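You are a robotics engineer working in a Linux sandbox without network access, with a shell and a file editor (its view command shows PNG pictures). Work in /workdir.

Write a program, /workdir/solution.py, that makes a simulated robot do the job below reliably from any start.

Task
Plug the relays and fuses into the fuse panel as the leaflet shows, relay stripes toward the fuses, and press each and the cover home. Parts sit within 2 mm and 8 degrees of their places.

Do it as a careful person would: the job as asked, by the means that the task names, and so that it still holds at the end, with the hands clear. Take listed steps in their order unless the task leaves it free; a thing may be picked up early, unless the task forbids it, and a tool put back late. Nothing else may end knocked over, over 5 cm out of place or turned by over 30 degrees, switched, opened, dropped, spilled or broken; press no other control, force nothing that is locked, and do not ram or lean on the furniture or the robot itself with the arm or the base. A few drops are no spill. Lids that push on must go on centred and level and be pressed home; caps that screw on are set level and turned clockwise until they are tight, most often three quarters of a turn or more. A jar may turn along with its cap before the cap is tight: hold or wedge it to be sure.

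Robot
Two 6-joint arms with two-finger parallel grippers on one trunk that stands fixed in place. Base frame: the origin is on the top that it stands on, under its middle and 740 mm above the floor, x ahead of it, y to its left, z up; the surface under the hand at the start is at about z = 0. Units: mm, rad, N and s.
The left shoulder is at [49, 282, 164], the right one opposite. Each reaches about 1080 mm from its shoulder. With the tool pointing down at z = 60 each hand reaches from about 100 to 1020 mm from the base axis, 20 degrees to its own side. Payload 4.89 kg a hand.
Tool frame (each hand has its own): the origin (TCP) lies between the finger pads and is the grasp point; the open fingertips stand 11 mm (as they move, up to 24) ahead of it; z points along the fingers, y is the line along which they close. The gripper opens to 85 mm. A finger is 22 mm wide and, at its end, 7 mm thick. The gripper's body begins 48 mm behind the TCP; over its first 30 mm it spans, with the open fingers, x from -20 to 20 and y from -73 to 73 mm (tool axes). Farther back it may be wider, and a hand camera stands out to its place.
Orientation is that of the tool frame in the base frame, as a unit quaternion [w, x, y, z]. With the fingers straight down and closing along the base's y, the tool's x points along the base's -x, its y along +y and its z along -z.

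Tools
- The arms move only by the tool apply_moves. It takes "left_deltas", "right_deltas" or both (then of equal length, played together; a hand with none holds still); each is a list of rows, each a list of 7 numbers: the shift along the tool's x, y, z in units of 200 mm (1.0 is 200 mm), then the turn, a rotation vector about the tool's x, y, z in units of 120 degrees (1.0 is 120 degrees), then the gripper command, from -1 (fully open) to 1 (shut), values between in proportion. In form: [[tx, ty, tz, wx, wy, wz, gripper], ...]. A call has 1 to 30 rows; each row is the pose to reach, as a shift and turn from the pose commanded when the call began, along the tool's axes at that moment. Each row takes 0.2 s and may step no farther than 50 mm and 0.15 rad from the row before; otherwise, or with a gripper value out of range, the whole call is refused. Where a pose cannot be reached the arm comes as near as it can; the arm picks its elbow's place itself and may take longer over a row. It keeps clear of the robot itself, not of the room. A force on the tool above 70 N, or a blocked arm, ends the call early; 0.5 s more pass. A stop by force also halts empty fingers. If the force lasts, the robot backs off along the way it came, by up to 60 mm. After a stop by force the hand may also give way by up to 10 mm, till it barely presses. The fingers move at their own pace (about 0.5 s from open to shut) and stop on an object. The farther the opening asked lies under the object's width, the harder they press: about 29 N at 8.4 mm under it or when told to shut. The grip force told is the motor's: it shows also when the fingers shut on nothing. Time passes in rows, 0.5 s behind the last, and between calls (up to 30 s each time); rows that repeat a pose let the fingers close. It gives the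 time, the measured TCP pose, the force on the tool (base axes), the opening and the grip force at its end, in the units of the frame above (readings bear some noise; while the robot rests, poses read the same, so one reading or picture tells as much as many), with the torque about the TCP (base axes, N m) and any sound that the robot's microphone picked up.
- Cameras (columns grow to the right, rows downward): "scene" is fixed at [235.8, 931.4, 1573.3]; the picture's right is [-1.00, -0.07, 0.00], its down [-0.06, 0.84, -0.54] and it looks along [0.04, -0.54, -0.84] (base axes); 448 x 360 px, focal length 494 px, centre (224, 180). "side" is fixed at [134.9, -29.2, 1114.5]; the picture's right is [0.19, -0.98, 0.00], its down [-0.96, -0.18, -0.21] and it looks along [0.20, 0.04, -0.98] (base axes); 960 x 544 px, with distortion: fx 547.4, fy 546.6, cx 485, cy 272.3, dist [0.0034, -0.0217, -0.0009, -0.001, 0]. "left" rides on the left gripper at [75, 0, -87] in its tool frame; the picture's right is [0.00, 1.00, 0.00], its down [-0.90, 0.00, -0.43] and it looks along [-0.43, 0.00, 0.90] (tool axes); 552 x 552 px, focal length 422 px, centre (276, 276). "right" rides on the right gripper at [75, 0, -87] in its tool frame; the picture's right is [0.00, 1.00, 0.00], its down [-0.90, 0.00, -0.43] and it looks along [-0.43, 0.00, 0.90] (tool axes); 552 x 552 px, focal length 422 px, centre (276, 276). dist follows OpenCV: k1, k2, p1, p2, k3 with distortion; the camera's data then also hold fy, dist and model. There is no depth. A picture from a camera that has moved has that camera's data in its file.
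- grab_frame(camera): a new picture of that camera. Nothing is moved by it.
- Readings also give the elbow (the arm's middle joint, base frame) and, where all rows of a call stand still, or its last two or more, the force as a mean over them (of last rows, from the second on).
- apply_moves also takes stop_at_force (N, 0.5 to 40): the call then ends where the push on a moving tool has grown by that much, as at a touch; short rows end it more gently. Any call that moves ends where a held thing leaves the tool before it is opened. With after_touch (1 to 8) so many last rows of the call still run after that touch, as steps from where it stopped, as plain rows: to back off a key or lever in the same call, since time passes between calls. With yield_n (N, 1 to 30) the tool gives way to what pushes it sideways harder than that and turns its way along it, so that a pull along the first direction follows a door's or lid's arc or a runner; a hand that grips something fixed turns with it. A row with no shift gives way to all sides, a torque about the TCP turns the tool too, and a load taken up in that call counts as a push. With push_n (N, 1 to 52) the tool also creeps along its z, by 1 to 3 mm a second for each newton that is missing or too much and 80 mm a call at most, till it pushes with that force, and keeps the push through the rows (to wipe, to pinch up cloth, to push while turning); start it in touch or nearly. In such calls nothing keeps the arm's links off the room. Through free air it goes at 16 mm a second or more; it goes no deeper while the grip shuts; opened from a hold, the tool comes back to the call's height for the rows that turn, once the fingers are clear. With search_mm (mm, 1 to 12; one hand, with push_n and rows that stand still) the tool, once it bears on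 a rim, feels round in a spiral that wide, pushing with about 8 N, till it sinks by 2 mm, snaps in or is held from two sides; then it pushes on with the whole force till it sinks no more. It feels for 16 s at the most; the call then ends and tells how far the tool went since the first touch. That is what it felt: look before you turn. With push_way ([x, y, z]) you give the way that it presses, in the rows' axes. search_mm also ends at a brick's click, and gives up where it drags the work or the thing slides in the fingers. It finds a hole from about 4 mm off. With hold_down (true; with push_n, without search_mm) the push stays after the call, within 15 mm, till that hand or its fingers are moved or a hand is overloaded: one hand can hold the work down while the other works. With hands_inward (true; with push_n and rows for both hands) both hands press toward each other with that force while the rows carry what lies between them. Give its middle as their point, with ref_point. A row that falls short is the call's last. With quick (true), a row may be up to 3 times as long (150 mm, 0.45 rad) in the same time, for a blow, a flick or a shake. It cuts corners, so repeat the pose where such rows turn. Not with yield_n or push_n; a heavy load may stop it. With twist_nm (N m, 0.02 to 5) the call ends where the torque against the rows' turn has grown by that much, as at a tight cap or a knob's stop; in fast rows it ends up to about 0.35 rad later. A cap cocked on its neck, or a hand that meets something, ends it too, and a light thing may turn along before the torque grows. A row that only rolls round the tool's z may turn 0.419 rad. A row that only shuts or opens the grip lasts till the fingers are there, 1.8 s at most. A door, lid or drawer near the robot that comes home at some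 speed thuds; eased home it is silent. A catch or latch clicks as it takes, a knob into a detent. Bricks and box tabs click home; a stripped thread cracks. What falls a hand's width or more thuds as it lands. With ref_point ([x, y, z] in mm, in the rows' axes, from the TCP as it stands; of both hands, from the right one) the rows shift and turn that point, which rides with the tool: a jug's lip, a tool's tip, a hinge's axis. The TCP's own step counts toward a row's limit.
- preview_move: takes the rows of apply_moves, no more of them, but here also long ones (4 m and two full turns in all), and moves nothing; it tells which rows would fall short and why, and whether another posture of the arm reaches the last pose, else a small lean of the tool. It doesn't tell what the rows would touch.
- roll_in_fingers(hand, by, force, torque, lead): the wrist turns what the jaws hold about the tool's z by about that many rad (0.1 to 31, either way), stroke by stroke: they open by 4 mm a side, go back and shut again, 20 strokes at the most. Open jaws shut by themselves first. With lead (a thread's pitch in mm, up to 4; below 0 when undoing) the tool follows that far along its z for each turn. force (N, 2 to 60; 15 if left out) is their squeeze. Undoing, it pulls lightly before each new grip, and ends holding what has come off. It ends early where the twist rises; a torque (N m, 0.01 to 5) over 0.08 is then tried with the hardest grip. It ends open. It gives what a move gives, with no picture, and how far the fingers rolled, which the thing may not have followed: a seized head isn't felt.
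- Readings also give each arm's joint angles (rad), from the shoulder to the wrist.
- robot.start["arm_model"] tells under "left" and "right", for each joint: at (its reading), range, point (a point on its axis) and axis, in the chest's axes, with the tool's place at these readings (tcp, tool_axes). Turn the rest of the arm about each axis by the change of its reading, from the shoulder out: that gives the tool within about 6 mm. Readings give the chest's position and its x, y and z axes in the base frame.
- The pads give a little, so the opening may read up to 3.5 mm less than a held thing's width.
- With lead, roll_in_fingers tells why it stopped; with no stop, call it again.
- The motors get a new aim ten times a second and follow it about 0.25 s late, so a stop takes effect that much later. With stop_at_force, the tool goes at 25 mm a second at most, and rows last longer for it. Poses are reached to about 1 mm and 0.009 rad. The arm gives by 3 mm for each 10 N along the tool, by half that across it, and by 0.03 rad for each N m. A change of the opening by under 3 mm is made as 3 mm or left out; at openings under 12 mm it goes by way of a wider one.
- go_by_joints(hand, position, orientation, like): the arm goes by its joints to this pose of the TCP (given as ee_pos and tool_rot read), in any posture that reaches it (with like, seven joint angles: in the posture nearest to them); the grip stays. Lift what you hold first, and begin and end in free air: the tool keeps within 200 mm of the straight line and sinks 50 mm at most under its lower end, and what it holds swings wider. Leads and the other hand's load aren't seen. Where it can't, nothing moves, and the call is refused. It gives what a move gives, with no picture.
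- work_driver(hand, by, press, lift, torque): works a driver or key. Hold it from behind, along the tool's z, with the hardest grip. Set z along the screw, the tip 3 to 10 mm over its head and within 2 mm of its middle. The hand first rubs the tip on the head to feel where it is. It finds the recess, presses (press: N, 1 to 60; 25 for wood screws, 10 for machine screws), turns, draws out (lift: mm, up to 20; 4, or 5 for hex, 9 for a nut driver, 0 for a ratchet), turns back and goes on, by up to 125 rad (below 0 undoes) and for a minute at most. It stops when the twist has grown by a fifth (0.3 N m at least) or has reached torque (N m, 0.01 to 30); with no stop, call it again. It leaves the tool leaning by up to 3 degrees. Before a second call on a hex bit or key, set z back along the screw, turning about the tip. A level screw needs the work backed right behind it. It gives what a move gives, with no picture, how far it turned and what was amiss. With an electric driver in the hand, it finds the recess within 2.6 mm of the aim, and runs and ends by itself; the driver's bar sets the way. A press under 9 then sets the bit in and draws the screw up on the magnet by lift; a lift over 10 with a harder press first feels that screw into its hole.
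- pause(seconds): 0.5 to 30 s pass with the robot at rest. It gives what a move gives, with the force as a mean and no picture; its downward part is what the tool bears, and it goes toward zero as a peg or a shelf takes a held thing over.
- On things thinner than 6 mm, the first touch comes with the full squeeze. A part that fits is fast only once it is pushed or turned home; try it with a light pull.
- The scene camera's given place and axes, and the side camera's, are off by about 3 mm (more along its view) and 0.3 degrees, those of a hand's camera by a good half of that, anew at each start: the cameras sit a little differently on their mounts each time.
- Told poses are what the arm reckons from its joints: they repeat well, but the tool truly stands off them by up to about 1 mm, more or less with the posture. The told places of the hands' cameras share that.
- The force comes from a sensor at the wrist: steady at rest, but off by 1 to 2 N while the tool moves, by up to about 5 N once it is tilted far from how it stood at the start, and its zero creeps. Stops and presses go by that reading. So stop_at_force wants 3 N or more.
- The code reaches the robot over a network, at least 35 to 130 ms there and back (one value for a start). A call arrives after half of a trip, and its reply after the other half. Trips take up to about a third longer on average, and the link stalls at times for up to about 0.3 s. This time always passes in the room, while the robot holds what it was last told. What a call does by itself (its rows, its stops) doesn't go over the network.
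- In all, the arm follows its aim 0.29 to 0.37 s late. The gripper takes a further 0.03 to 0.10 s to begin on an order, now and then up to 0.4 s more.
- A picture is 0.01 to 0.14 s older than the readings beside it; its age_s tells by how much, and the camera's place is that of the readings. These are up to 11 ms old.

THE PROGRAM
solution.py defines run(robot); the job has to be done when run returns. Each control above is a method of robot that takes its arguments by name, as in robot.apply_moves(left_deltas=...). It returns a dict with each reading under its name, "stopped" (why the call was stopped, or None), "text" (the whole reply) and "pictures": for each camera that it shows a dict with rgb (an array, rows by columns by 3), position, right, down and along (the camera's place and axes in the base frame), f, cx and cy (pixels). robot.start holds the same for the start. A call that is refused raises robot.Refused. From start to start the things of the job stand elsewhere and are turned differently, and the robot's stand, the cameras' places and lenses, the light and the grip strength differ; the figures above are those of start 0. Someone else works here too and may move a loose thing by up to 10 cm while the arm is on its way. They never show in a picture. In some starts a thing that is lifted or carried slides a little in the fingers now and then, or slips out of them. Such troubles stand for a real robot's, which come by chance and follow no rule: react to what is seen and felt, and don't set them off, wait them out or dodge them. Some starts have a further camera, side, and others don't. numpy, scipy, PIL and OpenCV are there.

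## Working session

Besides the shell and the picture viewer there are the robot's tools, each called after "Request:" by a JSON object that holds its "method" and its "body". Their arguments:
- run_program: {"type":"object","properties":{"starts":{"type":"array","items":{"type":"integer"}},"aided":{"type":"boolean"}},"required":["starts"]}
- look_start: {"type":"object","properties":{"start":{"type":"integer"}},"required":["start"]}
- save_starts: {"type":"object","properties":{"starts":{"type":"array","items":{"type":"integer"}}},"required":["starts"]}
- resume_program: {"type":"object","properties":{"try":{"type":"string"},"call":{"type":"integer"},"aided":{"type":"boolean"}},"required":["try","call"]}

Start 0 reads:
time: 0.0
left_ee_pos: [642.5, 239.2, 271.1]
left_tool_rot: [0.0, 0.0, 1.0, 0.001]
left_force: [0.0, 0.0, 0.0]
left_ft_torque: [0.0, 0.0, 0.0]
left_finger_gap: 85.3
left_grasp_force: 0.1
left_joint angles: [0.08, 0.258, 0.0, 1.471, 1.728, 1.573, 0.08]
left_elbow: [167.1, 403.9, 575.0]
right_ee_pos: [583.5, -349.5, 337.4]
right_tool_rot: [0.0, 0.0, 1.0, 0.0]
right_force: [0.0, 0.0, 0.0]
right_ft_torque: [0.0, 0.0, 0.0]
right_finger_gap: 85.3
right_grasp_force: 0.0
right_joint angles: [-0.122, 0.044, 0.0, 1.55, 1.593, 1.571, -0.124]
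right_elbow: [80.1, -415.1, 588.9]
chest position: [0.0, -0.1, 164.1]
chest axes: [[1.0, 0.0004, 0.0], [-0.0004, 1.0, 0.0], [0.0, 0.0, 1.0]]
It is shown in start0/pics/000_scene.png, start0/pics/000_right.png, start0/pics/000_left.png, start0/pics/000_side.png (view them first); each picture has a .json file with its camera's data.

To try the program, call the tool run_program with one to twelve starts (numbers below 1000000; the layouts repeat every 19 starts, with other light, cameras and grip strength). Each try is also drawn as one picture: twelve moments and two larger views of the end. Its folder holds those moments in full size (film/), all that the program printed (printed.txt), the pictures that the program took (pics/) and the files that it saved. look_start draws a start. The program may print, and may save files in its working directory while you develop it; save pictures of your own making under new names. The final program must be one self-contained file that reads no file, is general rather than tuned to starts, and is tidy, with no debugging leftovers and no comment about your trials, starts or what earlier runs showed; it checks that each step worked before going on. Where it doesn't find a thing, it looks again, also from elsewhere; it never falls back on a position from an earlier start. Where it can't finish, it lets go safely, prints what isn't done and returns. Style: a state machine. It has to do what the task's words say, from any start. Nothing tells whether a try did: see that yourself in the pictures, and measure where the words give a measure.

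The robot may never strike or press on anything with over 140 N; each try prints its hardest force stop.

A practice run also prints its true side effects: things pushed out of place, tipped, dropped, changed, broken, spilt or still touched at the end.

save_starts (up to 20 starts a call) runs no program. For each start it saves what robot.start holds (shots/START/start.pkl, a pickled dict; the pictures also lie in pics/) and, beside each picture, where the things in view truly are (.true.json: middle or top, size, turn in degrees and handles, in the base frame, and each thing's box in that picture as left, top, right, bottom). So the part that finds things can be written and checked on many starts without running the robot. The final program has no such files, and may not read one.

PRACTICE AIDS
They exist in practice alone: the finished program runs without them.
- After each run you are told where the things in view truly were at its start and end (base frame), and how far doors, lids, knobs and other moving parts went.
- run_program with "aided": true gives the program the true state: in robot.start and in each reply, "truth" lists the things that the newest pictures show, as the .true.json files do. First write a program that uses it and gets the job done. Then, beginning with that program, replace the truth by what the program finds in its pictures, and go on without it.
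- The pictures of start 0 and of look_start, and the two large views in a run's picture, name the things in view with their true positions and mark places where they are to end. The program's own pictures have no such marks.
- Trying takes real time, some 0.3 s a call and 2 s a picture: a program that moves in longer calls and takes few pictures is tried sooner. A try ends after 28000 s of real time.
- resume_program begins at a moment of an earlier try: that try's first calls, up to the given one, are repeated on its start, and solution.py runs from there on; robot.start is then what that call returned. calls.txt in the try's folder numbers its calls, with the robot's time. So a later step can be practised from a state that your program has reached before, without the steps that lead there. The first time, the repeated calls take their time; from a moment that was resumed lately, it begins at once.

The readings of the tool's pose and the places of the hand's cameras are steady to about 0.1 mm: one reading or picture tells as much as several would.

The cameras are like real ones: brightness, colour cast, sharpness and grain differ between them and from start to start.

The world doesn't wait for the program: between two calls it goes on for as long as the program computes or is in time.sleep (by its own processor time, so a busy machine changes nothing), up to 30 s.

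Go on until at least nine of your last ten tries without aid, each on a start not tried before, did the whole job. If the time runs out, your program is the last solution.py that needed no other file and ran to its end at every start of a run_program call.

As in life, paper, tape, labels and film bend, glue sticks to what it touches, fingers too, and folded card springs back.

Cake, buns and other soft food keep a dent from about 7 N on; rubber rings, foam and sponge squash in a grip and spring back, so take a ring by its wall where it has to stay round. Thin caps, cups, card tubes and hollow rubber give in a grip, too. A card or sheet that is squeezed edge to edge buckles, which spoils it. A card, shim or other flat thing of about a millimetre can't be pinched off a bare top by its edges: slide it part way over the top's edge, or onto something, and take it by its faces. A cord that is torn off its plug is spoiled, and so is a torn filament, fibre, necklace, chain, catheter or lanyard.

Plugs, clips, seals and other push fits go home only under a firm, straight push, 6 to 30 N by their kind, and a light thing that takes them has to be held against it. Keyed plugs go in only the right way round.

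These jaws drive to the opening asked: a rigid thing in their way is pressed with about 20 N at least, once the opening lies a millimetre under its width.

```bash
cd /workdir; ls -laR . | head -50; for f in start0/pics/*.json; do echo $f; cat $f; echo; done; nproc; free -g; python3 -c "import cv2, scipy, numpy; print(cv2.__version__, scipy.__version__, numpy.__version__)"; pip list 2>/dev/null
```

```text
.:
total 16
drwxr-xr-x  4 agent agent 4096 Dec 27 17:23 .
drwxr-xr-x 22 root  root  4096 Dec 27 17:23 ..
drwxr-xr-x  2 agent agent 4096 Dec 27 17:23 pics
drwxr-xr-x  3 agent agent 4096 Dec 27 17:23 start0

./pics:
total 8
drwxr-xr-x 2 agent agent 4096 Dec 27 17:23 .
drwxr-xr-x 4 agent agent 4096 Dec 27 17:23 ..

./start0:
total 12
drwxr-xr-x 3 agent agent 4096 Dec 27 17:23 .
drwxr-xr-x 4 agent agent 4096 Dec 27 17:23 ..
drwxr-xr-x 2 agent agent 4096 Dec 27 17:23 pics

./start0/pics:
total 1692
drwxr-xr-x 2 agent agent   4096 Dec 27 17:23 .
drwxr-xr-x 3 agent agent   4096 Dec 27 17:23 ..
-rw-r--r-- 1 agent agent    190 Jan  1  1970 000_left.json
-rw-r--r-- 1 agent agent 311860 Jan  1  1970 000_left.png
-rw-r--r-- 1 agent agent    194 Jan  1  1970 000_right.json
-rw-r--r-- 1 agent agent 373856 Jan  1  1970 000_right.png
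-rw-r--r-- 1 agent agent    197 Jan  1  1970 000_scene.json
-rw-r--r-- 1 agent agent 248909 Jan  1  1970 000_scene.png
-rw-r--r-- 1 agent agent    274 Jan  1  1970 000_side.json
-rw-r--r-- 1 agent agent 763226 Jan  1  1970 000_side.png
start0/pics/000_left.json
{"position": [568.3, 239.7, 358.7], "right": [0.0012, 1.0, 0.0019], "down": [0.903, -0.0018, 0.4295], "along": [0.4295, 0.0013, -0.903], "f": 422.3, "cx": 276.0, "cy": 276.0, "age_s": 0.047}
start0/pics/000_right.json
{"position": [508.3, -349.4, 423.9], "right": [0.0013, 1.0, -0.0001], "down": [0.9026, -0.001, 0.4304], "along": [0.4304, -0.0007, -0.9026], "f": 422.3, "cx": 276.0, "cy": 276.0, "age_s": 0.038}
start0/pics/000_scene.json
{"position": [235.8, 931.4, 1573.3], "right": [-0.9975, -0.0703, 0.0], "down": [-0.0593, 0.8416, -0.5369], "along": [0.0377, -0.5356, -0.8437], "f": 494.5, "cx": 224.0, "cy": 180.0, "age_s": 0.076}
start0/pics/000_side.json
{"position": [134.9, -29.2, 1114.5], "right": [0.1876, -0.9822, 0.0], "down": [-0.9606, -0.1835, -0.2086], "along": [0.2049, 0.0391, -0.978], "f": 547.4, "cx": 485.0, "cy": 272.3, "fy": 546.6, "dist": [0.0034, -0.0217, -0.0009, -0.001, 0], "model": "radial", "age_s": 0.064}
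2
               total        used        free      shared  buff/cache   available
Mem:               3           0           3           0           0           3
Swap:              0           0           0
4.12.0 1.16.1 2.3.5
```

View /workdir/start0/pics/000_scene.png

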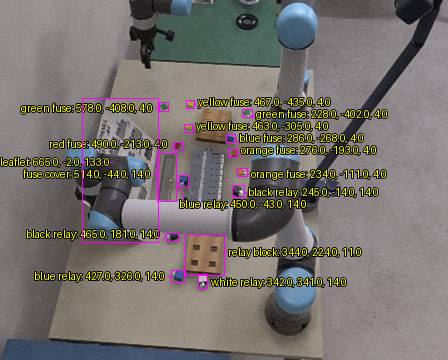

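View /workdir/start0/pics/000_right.png

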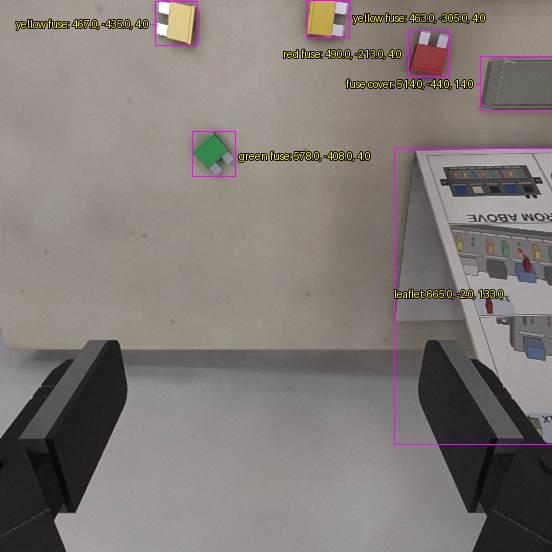

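View /workdir/start0/pics/000_left.png

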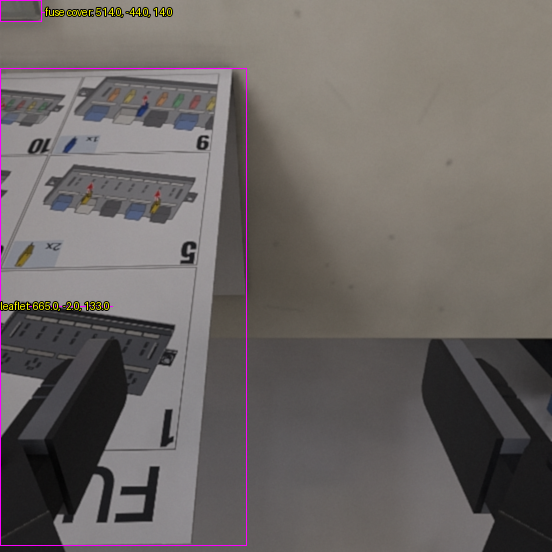

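View /workdir/start0/pics/000_side.png

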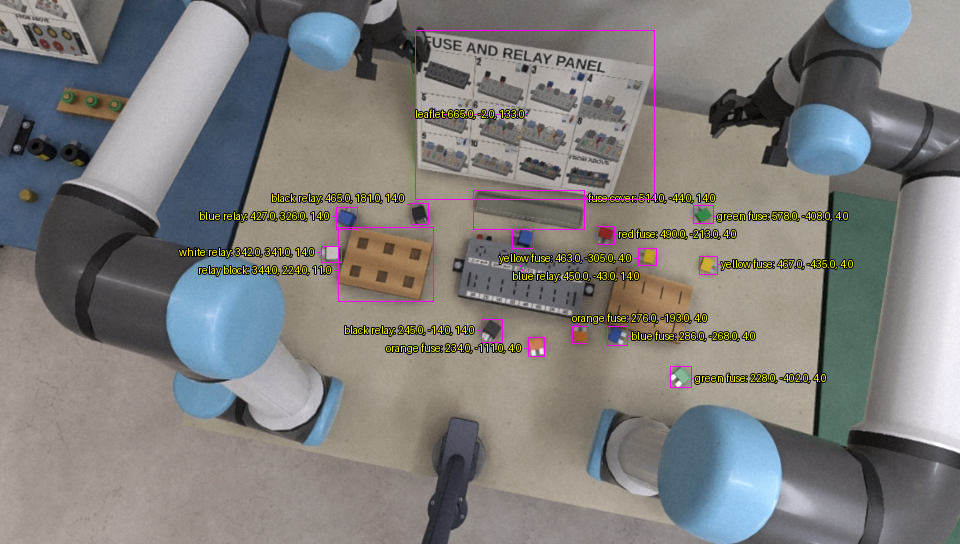

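Request:
{"method": "save_starts", "body": {"starts": [0,1,2,3,4,5,6,7,8,9,10,11,12,13,14,15,16,17,18]}}

```text
shots/0: start.pkl, pics/000_scene.true.json, pics/000_right.true.json, pics/000_left.true.json, pics/000_side.true.json
shots/1: start.pkl, pics/000_scene.true.json, pics/000_right.true.json, pics/000_left.true.json, pics/000_side.true.json
shots/2: start.pkl, pics/000_scene.true.json, pics/000_right.true.json, pics/000_left.true.json, pics/000_side.true.json
shots/3: start.pkl, pics/000_scene.true.json, pics/000_right.true.json, pics/000_left.true.json, pics/000_side.true.json
shots/4: start.pkl, pics/000_scene.true.json, pics/000_right.true.json, pics/000_left.true.json, pics/000_side.true.json
shots/5: start.pkl, pics/000_scene.true.json, pics/000_right.true.json, pics/000_left.true.json, pics/000_side.true.json
shots/6: start.pkl, pics/000_scene.true.json, pics/000_right.true.json, pics/000_left.true.json, pics/000_side.true.json
shots/7: start.pkl, pics/000_scene.true.json, pics/000_right.true.json, pics/000_left.true.json, pics/000_side.true.json
shots/8: start.pkl, pics/000_scene.true.json, pics/000_right.true.json, pics/000_left.true.json, pics/000_side.true.json
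shots/9: start.pkl, pics/000_scene.true.json, pics/000_right.true.json, pics/000_left.true.json, pics/000_side.true.json
shots/10: start.pkl, pics/000_scene.true.json, pics/000_right.true.json, pics/000_left.true.json, pics/000_side.true.json
shots/11: start.pkl, pics/000_scene.true.json, pics/000_right.true.json, pics/000_left.true.json, pics/000_side.true.json
shots/12: start.pkl, pics/000_scene.true.json, pics/000_right.true.json, pics/000_left.true.json, pics/000_side.true.json
shots/13: start.pkl, pics/000_scene.true.json, pics/000_right.true.json, pics/000_left.true.json, pics/000_side.true.json
shots/14: start.pkl, pics/000_scene.true.json, pics/000_right.true.json, pics/000_left.true.json, pics/000_side.true.json
shots/15: start.pkl, pics/000_scene.true.json, pics/000_right.true.json, pics/000_left.true.json, pics/000_side.true.json
shots/16: start.pkl, pics/000_scene.true.json, pics/000_right.true.json, pics/000_left.true.json, pics/000_side.true.json
shots/17: start.pkl, pics/000_scene.true.json, pics/000_right.true.json, pics/000_left.true.json, pics/000_side.true.json
shots/18: start.pkl, pics/000_scene.true.json, pics/000_right.true.json, pics/000_left.true.json, pics/000_side.true.json
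```

```bash
cd /workdir; ls shots/0 shots/0/pics; cat shots/0/pics/000_side.true.json; echo; python3 -c "
import pickle
d=pickle.load(open('shots/0/start.pkl','rb'))
for k,v in d.items():
    if k=='pictures':
        for c,p in v.items(): print(c,{a:(b if a!='rgb' else b.shape) for a,b in p.items()})
    else: print(k,':',v)
"
```

```text
shots/0:
pics
start.pkl

shots/0/pics:
000_left.json
000_left.png
000_left.true.json
000_right.json
000_right.png
000_right.true.json
000_scene.json
000_scene.png
000_scene.true.json
000_side.json
000_side.png
000_side.true.json
{"time_s": 0.0, "things": [{"name": "black relay", "centre": [465.0, 181.0, 14.0], "size": [28.0, 28.0, 38.0], "yaw": -152.0, "tilt": 90, "foot_top_z": [0.0, 29.0], "box": [411, 203, 428, 224]}, {"name": "blue relay", "centre": [427.0, 326.0, 14.0], "size": [28.0, 28.0, 38.0], "yaw": 172.0, "tilt": 90, "foot_top_z": [0.0, 29.0], "box": [336, 207, 357, 229]}, {"name": "black relay", "centre": [245.0, -14.0, 14.0], "size": [28.0, 28.0, 38.0], "yaw": -23.0, "tilt": 90, "foot_top_z": [0.0, 29.0], "box": [481, 319, 502, 342]}, {"name": "white relay", "centre": [342.0, 341.0, 14.0], "size": [28.0, 28.0, 38.0], "yaw": -77.0, "tilt": 90, "foot_top_z": [0.0, 29.0], "box": [321, 246, 341, 262]}, {"name": "blue relay", "centre": [450.0, -43.0, 14.0], "size": [28.0, 28.0, 38.0], "yaw": -96.0, "tilt": 90, "foot_top_z": [0.0, 29.0], "box": [512, 229, 533, 248]}, {"name": "green fuse", "centre": [578.0, -408.0, 4.0], "size": [9.0, 29.0, 33.0], "yaw": 40.0, "tilt": 88, "foot_top_z": [-1.0, 9.0], "box": [693, 205, 713, 223]}, {"name": "yellow fuse", "centre": [463.0, -305.0, 4.0], "size": [9.0, 29.0, 33.0], "yaw": 83.0, "tilt": 88, "foot_top_z": [-1.0, 9.0], "box": [638, 248, 656, 265]}, {"name": "red fuse", "centre": [490.0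, -213.0, 4.0], "size": [9.0, 29.0, 33.0], "yaw": 171.0, "tilt": 88, "foot_top_z": [-1.0, 9.0], "box": [597, 226, 614, 244]}, {"name": "green fuse", "centre": [228.0, -402.0, 4.0], "size": [9.0, 29.0, 33.0], "yaw": 140.0, "tilt": 88, "foot_top_z": [-1.0, 9.0], "box": [670, 366, 691, 387]}, {"name": "orange fuse", "centre": [276.0, -193.0, 4.0], "size": [9.0, 29.0, 33.0], "yaw": 7.0, "tilt": 88, "foot_top_z": [-1.0, 9.0], "box": [572, 326, 587, 343]}, {"name": "blue fuse", "centre": [286.0, -268.0, 4.0], "size": [9.0, 29.0, 33.0], "yaw": -105.0, "tilt": 88, "foot_top_z": [-1.0, 9.0], "box": [607, 326, 627, 345]}, {"name": "yellow fuse", "centre": [467.0, -435.0, 4.0], "size": [9.0, 29.0, 33.0], "yaw": -102.0, "tilt": 88, "foot_top_z": [-1.0, 9.0], "box": [699, 256, 717, 274]}, {"name": "orange fuse", "centre": [234.0, -111.0, 4.0], "size": [9.0, 29.0, 33.0], "yaw": -159.0, "tilt": 88, "foot_top_z": [-1.0, 9.0], "box": [528, 337, 544, 356]}, {"name": "fuse cover", "centre": [514.0, -44.0, 14.0], "size": [228.0, 42.0, 28.0], "yaw": -90.0, "tilt": 0, "foot_top_z": [0.0, 28.0], "box": [473, 190, 584, 229]}, {"name": "leaflet", "centre": [665.0, -2.0, 133.0], "size": [420.0, 193.0, 265.0], "yaw": -89.0, "tilt": 0, "foot_top_z": [0.0, 265.0], "box": [415, 30, 654, 199]}, {"name": "relay block", "centre": [344.0, 224.0, 11.0], "size": [170.0, 120.0, 21.0], "yaw": -91.0, "tilt": 0, "foot_top_z": [0.0, 21.0], "box": [338, 227, 433, 301]}]}
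stopped : None
text : time: 0.0
left_ee_pos: [642.5, 239.2, 271.1]
left_tool_rot: [0.0, 0.0, 1.0, 0.001]
left_force: [0.0, 0.0, 0.0]
left_ft_torque: [0.0, 0.0, 0.0]
left_finger_gap: 85.3
left_grasp_force: 0.1
left_joint angles: [0.08, 0.258, 0.0, 1.471, 1.728, 1.573, 0.08]
left_elbow: [167.1, 403.9, 575.0]
right_ee_pos: [583.5, -349.5, 337.4]
right_tool_rot: [0.0, 0.0, 1.0, 0.0]
right_force: [0.0, 0.0, 0.0]
right_ft_torque: [0.0, 0.0, 0.0]
right_finger_gap: 85.3
right_grasp_force: 0.0
right_joint angles: [-0.122, 0.044, 0.0, 1.55, 1.593, 1.571, -0.124]
right_elbow: [80.1, -415.1, 588.9]
chest position: [0.0, -0.1, 164.1]
chest axes: [[1.0, 0.0004, 0.0], [-0.0004, 1.0, 0.0], [0.0, 0.0, 1.0]]
time : 0.0
left_ee_pos : [642.5, 239.2, 271.1]
left_tool_rot : [0.0, 0.0, 1.0, 0.001]
left_force : [0.0, 0.0, 0.0]
left_ft_torque : [0.0, 0.0, 0.0]
left_finger_gap : 85.3
left_grasp_force : 0.1
left_joint angles : [0.08, 0.258, 0.0, 1.471, 1.728, 1.573, 0.08]
left_elbow : [167.1, 403.9, 575.0]
right_ee_pos : [583.5, -349.5, 337.4]
right_tool_rot : [0.0, 0.0, 1.0, 0.0]
right_force : [0.0, 0.0, 0.0]
right_ft_torque : [0.0, 0.0, 0.0]
right_finger_gap : 85.3
right_grasp_force : 0.0
right_joint angles : [-0.122, 0.044, 0.0, 1.55, 1.593, 1.571, -0.124]
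right_elbow : [80.1, -415.1, 588.9]
chest position : [0.0, -0.1, 164.1]
chest axes : [[1.0, 0.0004, 0.0], [-0.0004, 1.0, 0.0], [0.0, 0.0, 1.0]]
scene {'position': array([ 235.8,  931.4, 1573.3]), 'right': array([-0.9975, -0.0703,  0.    ]), 'down': array([-0.0593,  0.8416, -0.5369]), 'along': array([ 0.0377, -0.5356, -0.8437]), 'f': 494.5, 'cx': 224.0, 'cy': 180.0, 'age_s': 0.076, 'rgb': (360, 448, 3)}
right {'position': array([ 508.3, -349.4,  423.9]), 'right': array([ 1.3e-03,  1.0e+00, -1.0e-04]), 'down': array([ 0.9026, -0.001 ,  0.4304]), 'along': array([ 4.304e-01, -7.000e-04, -9.026e-01]), 'f': 422.3, 'cx': 276.0, 'cy': 276.0, 'age_s': 0.038, 'rgb': (552, 552, 3)}
left {'position': array([568.3, 239.7, 358.7]), 'right': array([0.0012, 1.    , 0.0019]), 'down': array([ 0.903 , -0.0018,  0.4295]), 'along': array([ 0.4295,  0.0013, -0.903 ]), 'f': 422.3, 'cx': 276.0, 'cy': 276.0, 'age_s': 0.047, 'rgb': (552, 552, 3)}
side {'position': array([ 134.9,  -29.2, 1114.5]), 'right': array([ 0.1876, -0.9822,  0.    ]), 'down': array([-0.9606, -0.1835, -0.2086]), 'along': array([ 0.2049,  0.0391, -0.978 ]), 'f': 547.4, 'cx': 485.0, 'cy': 272.3, 'fy': 546.6, 'dist': array([ 0.0034, -0.0217, -0.0009, -0.001 ,  0.    ]), 'model': 'radial', 'age_s': 0.064, 'rgb': (544, 960, 3)}
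arm_model : {'left': {'at': [0.08063, 0.25779, 0.0, 1.47096, 1.72805, 1.57237, 0.08098], 'range': [[-2.96706, 2.96706], [-1.65806, 1.95477], [0.0, 0.0], [0.03491, 2.86234], [-1.15192, 4.76475], [-2.96706, 2.96706], [-3.05433, 3.05433]], 'point': [[60.0, 420.0, 0.0], [48.9, 282.4, 0.0], [48.9, 282.4, 0.0], [167.4, 404.3, 411.0], [553.3, 373.1, 349.4], [543.1, 246.5, 349.4], [642.7, 238.7, 249.3]], 'axis': [[0.0, 0.0, -1.0], [0.0805, 0.9968, 0.0], [0.0, 0.0, 0.0], [0.0805, 0.9968, 0.0], [-0.0805, -0.9968, 0.0], [0.9968, -0.0805, -0.0006], [0.0005, -0.0016, 1.0]], 'slides': [False, False, False, False, False, False, False], 'tcp': [642.6, 238.9, 107.3], 'tool_axes': [[-1.0, -0.0003, 0.0005], [-0.0003, 1.0, 0.0016], [-0.0005, 0.0016, -1.0]]}, 'right': {'at': [-0.12305, 0.04416, 0.0, 1.55003, 1.59436, 1.5708, -0.12339], 'range': [[-2.96706, 2.96706], [-1.65806, 1.95477], [0.0, 0.0], [0.03491, 2.86234], [-1.15192, 4.76475], [-2.96706, 2.96706], [-3.05433, 3.05433]], 'point': [[60.0, -420.0, 0.0], [76.9, -283.0, 0.0], [76.9, -283.0, 0.0], [79.5, -415.4, 424.6], [468.4, -463.4, 415.4], [484.0, -337.4, 415.4], [583.3, -349.7, 315.4]], 'axis': [[0.0, 0.0, 1.0], [0.1227, 0.9924, 0.0], [0.0, 0.0, 0.0], [0.1227, 0.9924, 0.0], [-0.1227, -0.9924, 0.0], [-0.9924, 0.1227, 0.0], [0.0, 0.0, -1.0]], 'slides': [False, False, False, False, False, False, False], 'tcp': [583.3, -349.7, 173.4], 'tool_axes': [[-1.0, -0.0003, 0.0], [-0.0003, 1.0, 0.0], [0.0, 0.0, -1.0]]}}
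```

```bash
cd /workdir; mkdir -p work; python3 -c "
import json,glob,pickle
for s in range(19):
    T={}
    for f in sorted(glob.glob(f'shots/{s}/pics/*.true.json')):
        for t in json.load(open(f))['things']:
            T[(t['name'],tuple(t['centre']))]=t
    d=pickle.load(open(f'shots/{s}/start.pkl','rb'))
    print('== start',s,d['left_ee_pos'],d['right_ee_pos'],d['left_tool_rot'],d['right_tool_rot'],d['chest position'],{c:(p['rgb'].shape[:2],p['f']) for c,p in d['pictures'].items()})
    for k,t in sorted(T.items()):
        print('  ',t['name'],t['centre'],t['size'],t['yaw'],t['tilt'],t['foot_top_z'],{a:b for a,b in t.items() if a not in ('name','centre','size','yaw','tilt','foot_top_z','box')} or '')
" | head -150
```

```text
== start 0 [642.5, 239.2, 271.1] [583.5, -349.5, 337.4] [0.0, 0.0, 1.0, 0.001] [0.0, 0.0, 1.0, 0.0] [0.0, -0.1, 164.1] {'scene': ((360, 448), 494.5), 'right': ((552, 552), 422.3), 'left': ((552, 552), 422.3), 'side': ((544, 960), 547.4)}
   black relay [245.0, -14.0, 14.0] [28.0, 28.0, 38.0] -23.0 90 [0.0, 29.0] 
   black relay [465.0, 181.0, 14.0] [28.0, 28.0, 38.0] -152.0 90 [0.0, 29.0] 
   blue fuse [286.0, -268.0, 4.0] [9.0, 29.0, 33.0] -105.0 88 [-1.0, 9.0] 
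   blue relay [427.0, 326.0, 14.0] [28.0, 28.0, 38.0] 172.0 90 [0.0, 29.0] 
   blue relay [450.0, -43.0, 14.0] [28.0, 28.0, 38.0] -96.0 90 [0.0, 29.0] 
   fuse cover [514.0, -44.0, 14.0] [228.0, 42.0, 28.0] -90.0 0 [0.0, 28.0] 
   green fuse [228.0, -402.0, 4.0] [9.0, 29.0, 33.0] 140.0 88 [-1.0, 9.0] 
   green fuse [578.0, -408.0, 4.0] [9.0, 29.0, 33.0] 40.0 88 [-1.0, 9.0] 
   leaflet [665.0, -2.0, 133.0] [420.0, 193.0, 265.0] -89.0 0 [0.0, 265.0] 
   orange fuse [234.0, -111.0, 4.0] [9.0, 29.0, 33.0] -159.0 88 [-1.0, 9.0] 
   orange fuse [276.0, -193.0, 4.0] [9.0, 29.0, 33.0] 7.0 88 [-1.0, 9.0] 
   red fuse [490.0, -213.0, 4.0] [9.0, 29.0, 33.0] 171.0 88 [-1.0, 9.0] 
   relay block [344.0, 224.0, 11.0] [170.0, 120.0, 21.0] -91.0 0 [0.0, 21.0] 
   white relay [342.0, 341.0, 14.0] [28.0, 28.0, 38.0] -77.0 90 [0.0, 29.0] 
   yellow fuse [463.0, -305.0, 4.0] [9.0, 29.0, 33.0] 83.0 88 [-1.0, 9.0] 
   yellow fuse [467.0, -435.0, 4.0] [9.0, 29.0, 33.0] -102.0 88 [-1.0, 9.0] 
== start 1 [532.4, 177.1, 287.6] [594.1, -312.3, 321.5] [0.0, -0.001, 1.0, 0.0] [-0.001, 0.0, 1.0, 0.0] [-0.2, -0.0, 164.1] {'scene': ((360, 448), 391.0), 'right': ((552, 552), 422.3), 'left': ((552, 552), 422.3), 'side': ((544, 960), 721.9)}
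   black relay [207.0, 418.0, 14.0] [28.0, 28.0, 38.0] -123.0 90 [0.0, 29.0] 
   black relay [231.0, 472.0, 14.0] [28.0, 28.0, 38.0] 30.0 90 [0.0, 29.0] 
   blue fuse [234.0, 5.0, 4.0] [9.0, 29.0, 33.0] -90.0 88 [-1.0, 9.0] 
   blue relay [286.0, 144.0, 14.0] [28.0, 28.0, 38.0] 81.0 90 [0.0, 29.0] 
   blue relay [484.0, 424.0, 14.0] [28.0, 28.0, 38.0] 12.0 90 [0.0, 29.0] 
   fuse block [370.0, -235.0, 11.0] [156.0, 120.0, 21.0] -90.0 0 [0.0, 21.0] 
   fuse cover [514.0, 130.0, 14.0] [228.0, 42.0, 28.0] -99.0 0 [0.0, 28.0] 
   green fuse [226.0, -46.0, 4.0] [9.0, 29.0, 33.0] -102.0 88 [-1.0, 9.0] 
   green fuse [231.0, 118.0, 4.0] [9.0, 29.0, 33.0] 175.0 88 [-1.0, 9.0] 
   leaflet [678.0, 2.0, 133.0] [420.0, 193.0, 265.0] -89.0 0 [0.0, 265.0] 
   orange fuse [221.0, -380.0, 4.0] [9.0, 29.0, 33.0] 7.0 88 [-1.0, 9.0] 
   orange fuse [410.0, -398.0, 4.0] [9.0, 29.0, 33.0] 171.0 88 [-1.0, 9.0] 
   red fuse [180.0, -243.0, 4.0] [9.0, 29.0, 33.0] -134.0 88 [-1.0, 9.0] 
   white relay [356.0, 355.0, 14.0] [28.0, 28.0, 38.0] -75.0 90 [0.0, 29.0] 
   yellow fuse [517.0, -25.0, 4.0] [9.0, 29.0, 33.0] -106.0 88 [-1.0, 9.0] 
   yellow fuse [531.0, -108.0, 4.0] [9.0, 29.0, 33.0] -160.0 88 [-1.0, 9.0] 
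== start 2 [556.3, 70.9, 300.1] [659.4, -417.1, 266.3] [-0.001, 0.0, 1.0, 0.0] [0.001, 0.0, 1.0, 0.001] [-0.0, 0.0, 163.9] {'scene': ((360, 448), 456.1), 'right': ((552, 552), 422.3), 'left': ((552, 552), 422.3), 'side': ((544, 960), 541.0)}
   black relay [202.0, 181.0, 14.0] [28.0, 28.0, 38.0] -100.0 90 [0.0, 29.0] 
   black relay [438.0, 160.0, 14.0] [28.0, 28.0, 38.0] 114.0 90 [0.0, 29.0] 
   blue fuse [193.0, -409.0, 4.0] [9.0, 29.0, 33.0] -23.0 88 [-1.0, 9.0] 
   blue relay [290.0, 105.0, 14.0] [28.0, 28.0, 38.0] 38.0 90 [0.0, 29.0] 
   blue relay [358.0, 373.0, 14.0] [28.0, 28.0, 38.0] -22.0 90 [0.0, 29.0] 
   fuse cover [477.0, -77.0, 14.0] [228.0, 42.0, 28.0] 100.0 0 [0.0, 28.0] 
   green fuse [209.0, -183.0, 4.0] [9.0, 29.0, 33.0] -3.0 88 [-1.0, 9.0] 
   green fuse [445.0, -381.0, 4.0] [9.0, 29.0, 33.0] 137.0 88 [-1.0, 9.0] 
   leaflet [642.0, 8.0, 133.0] [420.0, 193.0, 265.0] -90.0 0 [0.0, 265.0] 
   orange fuse [134.0, -91.0, 4.0] [9.0, 29.0, 33.0] 99.0 88 [-1.0, 9.0] 
   orange fuse [403.0, -116.0, 4.0] [9.0, 29.0, 33.0] -24.0 88 [-1.0, 9.0] 
   red fuse [481.0, -310.0, 4.0] [9.0, 29.0, 33.0] 85.0 88 [-1.0, 9.0] 
   relay block [320.0, 225.0, 11.0] [170.0, 120.0, 21.0] -90.0 0 [0.0, 21.0] 
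   white relay [228.0, 110.0, 14.0] [28.0, 28.0, 38.0] -29.0 90 [0.0, 29.0] 
   yellow fuse [199.0, -289.0, 4.0] [9.0, 29.0, 33.0] -90.0 88 [-1.0, 9.0] 
   yellow fuse [431.0, -291.0, 4.0] [9.0, 29.0, 33.0] -170.0 88 [-1.0, 9.0] 
== start 3 [545.0, 131.8, 284.6] [661.2, -438.7, 278.9] [0.0, 0.0, 1.0, 0.0] [0.0, -0.001, 1.0, 0.0] [-0.0, 0.0, 164.1] {'scene': ((360, 448), 369.4), 'right': ((552, 552), 422.3), 'left': ((552, 552), 422.3), 'side': ((544, 960), 522.0)}
   black relay [203.0, 181.0, 14.0] [28.0, 28.0, 38.0] -166.0 90 [0.0, 29.0] 
   black relay [217.0, 103.0, 14.0] [28.0, 28.0, 38.0] -93.0 90 [0.0, 29.0] 
   blue fuse [496.0, -398.0, 4.0] [9.0, 29.0, 33.0] -47.0 88 [-1.0, 9.0] 
   blue relay [214.0, -8.0, 14.0] [28.0, 28.0, 38.0] -39.0 90 [0.0, 29.0] 
   blue relay [352.0, 35.0, 19.0] [28.0, 28.0, 38.0] 6.0 180 [0.0, 38.0] 
   fuse cover [449.0, -21.0, 14.0] [228.0, 42.0, 28.0] 99.0 0 [0.0, 28.0] 
   green fuse [175.0, -363.0, 4.0] [9.0, 29.0, 33.0] 138.0 88 [-1.0, 9.0] 
   green fuse [196.0, -100.0, 4.0] [9.0, 29.0, 33.0] -175.0 88 [-1.0, 9.0] 
   leaflet [639.0, -110.0, 133.0] [420.0, 193.0, 265.0] -90.0 0 [0.0, 265.0] 
   orange fuse [461.0, -319.0, 4.0] [9.0, 29.0, 33.0] -19.0 88 [-1.0, 9.0] 
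   orange fuse [500.0, -179.0, 4.0] [9.0, 29.0, 33.0] -28.0 88 [-1.0, 9.0] 
   red fuse [434.0, -407.0, 4.0] [9.0, 29.0, 33.0] 9.0 88 [-1.0, 9.0] 
   relay block [320.0, 175.0, 11.0] [170.0, 120.0, 21.0] -90.0 0 [0.0, 21.0] 
   white relay [378.0, 315.0, 14.0] [28.0, 28.0, 38.0] 151.0 90 [0.0, 29.0] 
   yellow fuse [214.0, -275.0, 4.0] [9.0, 29.0, 33.0] -165.0 88 [-1.0, 9.0] 
   yellow fuse [383.0, -260.0, 4.0] [9.0, 29.0, 33.0] -34.0 88 [-1.0, 9.0] 
== start 4 [549.2, 114.9, 277.8] [545.9, -337.3, 312.7] [0.0, -0.001, 1.0, 0.0] [0.0, 0.0, 1.0, 0.0] [-0.0, -0.1, 164.2] {'scene': ((360, 448), 494.5), 'right': ((552, 552), 422.3), 'left': ((552, 552), 422.3), 'side': ((544, 960), 711.7)}
   black relay [185.0, 358.0, 14.0] [28.0, 28.0, 38.0] -3.0 90 [0.0, 29.0] 
   black relay [361.0, 240.0, 14.0] [28.0, 28.0, 38.0] 128.0 90 [0.0, 29.0] 
   blue fuse [437.0, -267.0, 4.0] [9.0, 29.0, 33.0] 75.0 88 [-1.0, 9.0] 
   blue relay [166.0, -3.0, 14.0] [28.0, 28.0, 38.0] -4.0 90 [0.0, 29.0] 
   blue relay [177.0, 307.0, 14.0] [28.0, 28.0, 38.0] 98.0 90 [0.0, 29.0] 
   fuse cover [400.0, 62.0, 14.0] [228.0, 42.0, 28.0] 80.0 0 [0.0, 28.0] 
   green fuse [177.0, -277.0, 4.0] [9.0, 29.0, 33.0] 136.0 88 [-1.0, 9.0] 
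   green fuse [183.0, -454.0, 4.0] [9.0, 29.0, 33.0] 64.0 88 [-1.0, 9.0] 
   leaflet [590.0, -49.0, 133.0] [420.0, 193.0, 265.0] -92.0 0 [0.0, 265.0] 
   orange fuse [368.0, -101.0, 4.0] [9.0, 29.0, 33.0] -64.0 88 [-1.0, 9.0] 
   orange fuse [373.0, -286.0, 4.0] [9.0, 29.0, 33.0] -32.0 88 [-1.0, 9.0] 
   red fuse [327.0, -503.0, 4.0] [9.0, 29.0, 33.0] -147.0 88 [-1.0, 9.0] 
   relay block [270.0, 225.0, 11.0] [170.0, 120.0, 21.0] -90.0 0 [0.0, 21.0] 
   white relay [212.0, 99.0, 14.0] [28.0, 28.0, 38.0] 105.0 90 [0.0, 29.0] 
   yellow fuse [458.0, -413.0, 4.0] [9.0, 29.0, 33.0] 81.0 88 [-1.0, 9.0] 
   yellow fuse [527.0, -327.0, 4.0] [9.0, 29.0, 33.0] -130.0 88 [-1.0, 9.0] 
== start 5 [474.7, -1.4, 264.7] [314.6, -780.8, 314.7] [0.0, 0.0, 1.0, 0.0] [0.0, 0.0, 1.0, 0.001] [0.0, -0.1, 164.0] {'scene': ((360, 448), 386.0), 'right': ((552, 552), 422.3), 'left': ((552, 552), 422.3), 'side': ((544, 960), 433.2)}
   black relay [107.0, 226.0, 14.0] [28.0, 28.0, 38.0] 171.0 90 [0.0, 29.0] 
   black relay [305.0, 187.0, 14.0] [28.0, 28.0, 38.0] 75.0 90 [0.0, 29.0] 
   blue fuse [381.0, -308.0, 4.0] [9.0, 29.0, 33.0] 22.0 88 [-1.0, 9.0] 
   blue relay [217.0, 291.0, 14.0] [28.0, 28.0, 38.0] -134.0 90 [0.0, 29.0] 
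   blue relay [257.0, 45.0, 14.0] [28.0, 28.0, 38.0] -153.0 90 [0.0, 29.0] 
   fuse cover [355.0, -110.0, 14.0] [228.0, 42.0, 28.0] -90.0 0 [0.0, 28.0] 
   green fuse [69.0, -239.0, 4.0] [9.0, 29.0, 33.0] 139.0 88 [-1.0, 9.0] 
   green fuse [282.0, -530.0, 4.0] [9.0, 29.0, 33.0] -178.0 88 [-1.0, 9.0] 
   leaflet [539.0, -110.0, 133.0] [420.0, 193.0, 265.0] -90.0 0 [0.0, 265.0] 
   orange fuse [330.0, -379.0, 4.0] [9.0, 29.0, 33.0] 5.0 88 [-1.0, 9.0] 
   orange fuse [394.0, -460.0, 4.0] [9.0, 29.0, 33.0] 161.0 88 [-1.0, 9.0] 
   red fuse [67.0, -71.0, 4.0] [9.0, 29.0, 33.0] -138.0 88 [-1.0, 9.0] 
   relay block [220.0, 175.0, 11.0] [170.0, 120.0, 21.0] -90.0 0 [0.0, 21.0] 
   white relay [94.0, 170.0, 14.0] [28.0, 28.0, 38.0] -20.0 90 [0.0, 29.0] 
   yellow fuse [267.0, -267.0, 4.0] [9.0, 29.0, 33.0] 83.0 88 [-1.0, 9.0] 
   yellow fuse [305.0, -46.0, 4.0] [9.0, 29.0, 33.0] 171.0 88 [-1.0, 9.0] 
== start 6 [474.6, 2.3, 271.7] [480.7, -583.7, 285.2] [0.0, 0.0, 1.0, 0.0] [0.0, -0.001, 1.0, -0.001] [0.1, 0.0, 163.9] {'scene': ((360, 448), 494.5), 'right': ((552, 552), 422.3), 'left': ((552, 552), 422.3), 'side': ((544, 960), 525.6)}
   black relay [145.0, 53.0, 14.0] [28.0, 28.0, 38.0] -9.0 90 [0.0, 29.0] 
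   black relay [401.0, -82.0, 14.0] [28.0, 28.0, 38.0] -108.0 90 [0.0, 29.0] 
   blue fuse [390.0, -198.0, 4.0] [9.0, 29.0, 33.0] -97.0 88 [-1.0, 9.0] 
   blue relay [137.0, 149.0, 14.0] [28.0, 28.0, 38.0] -5.0 90 [0.0, 29.0] 
   blue relay [302.0, 164.0, 14.0] [28.0, 28.0, 38.0] 78.0 90 [0.0, 29.0] 
   fuse cover [332.0, -9.0, 14.0] [228.0, 42.0, 28.0] 94.0 0 [0.0, 28.0] 
   green fuse [321.0, -290.0, 4.0] [9.0, 29.0, 33.0] 146.0 88 [-1.0, 9.0] 
   green fuse [378.0, -337.0, 4.0] [9.0, 29.0, 33.0] -71.0 88 [-1.0, 9.0] 
   leaflet [539.0, -110.0, 133.0] [420.0, 193.0, 265.0] -90.0 0 [0.0, 265.0] 
   orange fuse [76.0, -265.0, 4.0] [9.0, 29.0, 33.0] -6.0 88 [-1.0, 9.0] 
   orange fuse [387.0, -269.0, 4.0] [9.0, 29.0, 33.0] 61.0 88 [-1.0, 9.0] 
   red fuse [313.0, -390.0, 4.0] [9.0, 29.0, 33.0] 177.0 88 [-1.0, 9.0] 
   relay block [220.0, 175.0, 11.0] [170.0, 120.0, 21.0] -90.0 0 [0.0, 21.0] 
   white relay [330.0, 287.0, 14.0] [28.0, 28.0, 38.0] -8.0 90 [0.0, 29.0] 
   yellow fuse [132.0, -216.0, 4.0] [9.0, 29.0, 33.0] 57.0 88 [-1.0, 9.0] 
   yellow fuse [345.0, -487.0, 4.0] [9.0, 29.0, 33.0] -102.0 88 [-1.0, 9.0] 
== start 7 [558.2, 58.3, 319.1] [532.9, -311.1, 350.5] [0.0, -0.001, 1.0, 0.0] [0.0, 0.0, 1.0, 0.0] [-0.1, -0.1, 164.0] {'scene': ((360, 448), 427.5), 'right': ((552, 552), 422.3), 'left': ((552, 552), 422.3), 'side': ((544, 960), 580.1)}
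   black relay [265.0, -67.0, 14.0] [28.0, 28.0, 38.0] -142.0 90 [0.0, 29.0] 
   black relay [506.0, 184.0, 14.0] [28.0, 28.0, 38.0] -166.0 90 [0.0, 29.0] 
   blue fuse [473.0, -384.0, 4.0] [9.0, 29.0, 33.0] 33.0 88 [-1.0, 9.0] 
   blue relay [259.0, 263.0, 14.0] [28.0, 28.0, 38.0] 17.0 90 [0.0, 29.0] 
   blue relay [419.0, 98.0, 14.0] [28.0, 28.0, 38.0] -103.0 90 [0.0, 29.0] 
   fuse block [370.0, -335.0, 11.0] [156.0, 120.0, 21.0] -90.0 0 [0.0, 21.0] 
   fuse cover [539.0, -313.0, 14.0] [228.0, 42.0, 28.0] 88.0 0 [0.0, 28.0] 
   green fuse [204.0, -33.0, 4.0] [9.0, 29.0, 33.0] -53.0 88 [-1.0, 9.0] 
   green fuse [278.0, -392.0, 4.0] [9.0, 29.0, 33.0] 127.0 88 [-1.0, 9.0] 
   leaflet [689.0, -33.0, 133.0] [420.0, 193.0, 265.0] -92.0 0 [0.0, 265.0] 
   orange fuse [234.0, -175.0, 4.0] [9.0, 29.0, 33.0] -74.0 88 [-1.0, 9.0] 
   orange fuse [462.0, -96.0, 4.0] [9.0, 29.0, 33.0] 92.0 88 [-1.0, 9.0] 
   red fuse [181.0, -255.0, 4.0] [9.0, 29.0, 33.0] 32.0 88 [-1.0, 9.0] 
   white relay [322.0, 115.0, 14.0] [28.0, 28.0, 38.0] -174.0 90 [0.0, 29.0] 
   yellow fuse [184.0, -102.0, 4.0] [9.0, 29.0, 33.0] 104.0 88 [-1.0, 9.0] 
   yellow fuse [470.0, -245.0, 4.0] [9.0, 29.0, 33.0] 41.0 88 [-1.0, 9.0] 
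== start 8 [545.9, 132.2, 350.9] [653.4, -281.9, 272.3] [0.001, -0.001, 1.0, 0.0] [0.001, 0.0, 1.0, 0.0] [-0.0, 0.2, 163.9] {'scene': ((360, 448), 494.5), 'right': ((552, 552), 422.3), 'left': ((552, 552), 422.3), 'side': ((544, 960), 467.4)}
   black relay [104.0, 314.0, 14.0] [28.0, 28.0, 38.0] -117.0 90 [0.0, 29.0] 
   black relay [186.0, 370.0, 14.0] [28.0, 28.0, 38.0] 26.0 90 [0.0, 29.0] 
   blue fuse [234.0, -513.0, 4.0] [9.0, 29.0, 33.0] -34.0 88 [-1.0, 9.0] 
   blue relay [337.0, 95.0, 14.0] [28.0, 28.0, 38.0] -36.0 90 [0.0, 29.0] 
   blue relay [353.0, 208.0, 14.0] [28.0, 28.0, 38.0] -60.0 90 [0.0, 29.0] 
   fuse cover [370.0, -63.0, 14.0] [228.0, 42.0, 28.0] 84.0 0 [0.0, 28.0] 
   green fuse [378.0, -366.0, 4.0] [9.0, 29.0, 33.0] -122.0 88 [-1.0, 9.0] 
   green fuse [395.0, -258.0, 4.0] [9.0, 29.0, 33.0] 79.0 88 [-1.0, 9.0] 
   leaflet [539.0, -60.0, 133.0] [420.0, 193.0, 265.0] -90.0 0 [0.0, 265.0] 
   orange fuse [86.0, -193.0, 4.0] [9.0, 29.0, 33.0] 38.0 88 [-1.0, 9.0] 
   orange fuse [299.0, -145.0, 4.0] [9.0, 29.0, 33.0] -102.0 88 [-1.0, 9.0] 
   red fuse [65.0, -297.0, 4.0] [9.0, 29.0, 33.0] -57.0 88 [-1.0, 9.0] 
   white relay [91.0, -22.0, 14.0] [28.0, 28.0, 38.0] 46.0 90 [0.0, 29.0] Traceback (most recent call last):
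  File "<string>", line 9, in <module>
    print('== start',s,d['left_ee_pos'],d['right_ee_pos'],d['left_tool_rot'],d['right_tool_rot'],d['chest position'],{c:(p['rgb'].shape[:2],p['f']) for c,p in d['pictures'].items()})
    ~~~~~^^^^^^^^^^^^^^^^^^^^^^^^^^^^^^^^^^^^^^^^^^^^^^^^^^^^^^^^^^^^^^^^^^^^^^^^^^^^^^^^^^^^^^^^^^^^^^^^^^^^^^^^^^^^^^^^^^^^^^^^^^^^^^^^^^^^^^^^^^^^^^^^^^^^^^^^^^^^^^^^^^^^^^^^^^^^^
BrokenPipeError: [Errno 32] Broken pipe
```

```bash
cd /workdir; python3 -c "
import pickle,cv2,numpy as np
ims=[]
for s in range(19):
    d=pickle.load(open(f'shots/{s}/start.pkl','rb'))
    im=d['pictures']['side']['rgb'].copy()
    im=cv2.resize(im,(640,int(640*im.shape[0]/im.shape[1])),interpolation=cv2.INTER_AREA)
    c=np.zeros((400,640,3),np.uint8); h=min(400,im.shape[0]); c[:h]=im[:h]
    cv2.putText(c,str(s),(5,25),0,1,(255,255,0),2)
    ims.append(c)
ims.append(np.zeros_like(c))
for k in range(0,20,9):
    sub=ims[k:k+9]
    while len(sub)<9: sub.append(np.zeros_like(c))
    cv2.imwrite(f'work/side_{k}.png',np.vstack([np.hstack(sub[i:i+3]) for i in (0,3,6)])[...,::-1])
"
```

```text
(no output)
```

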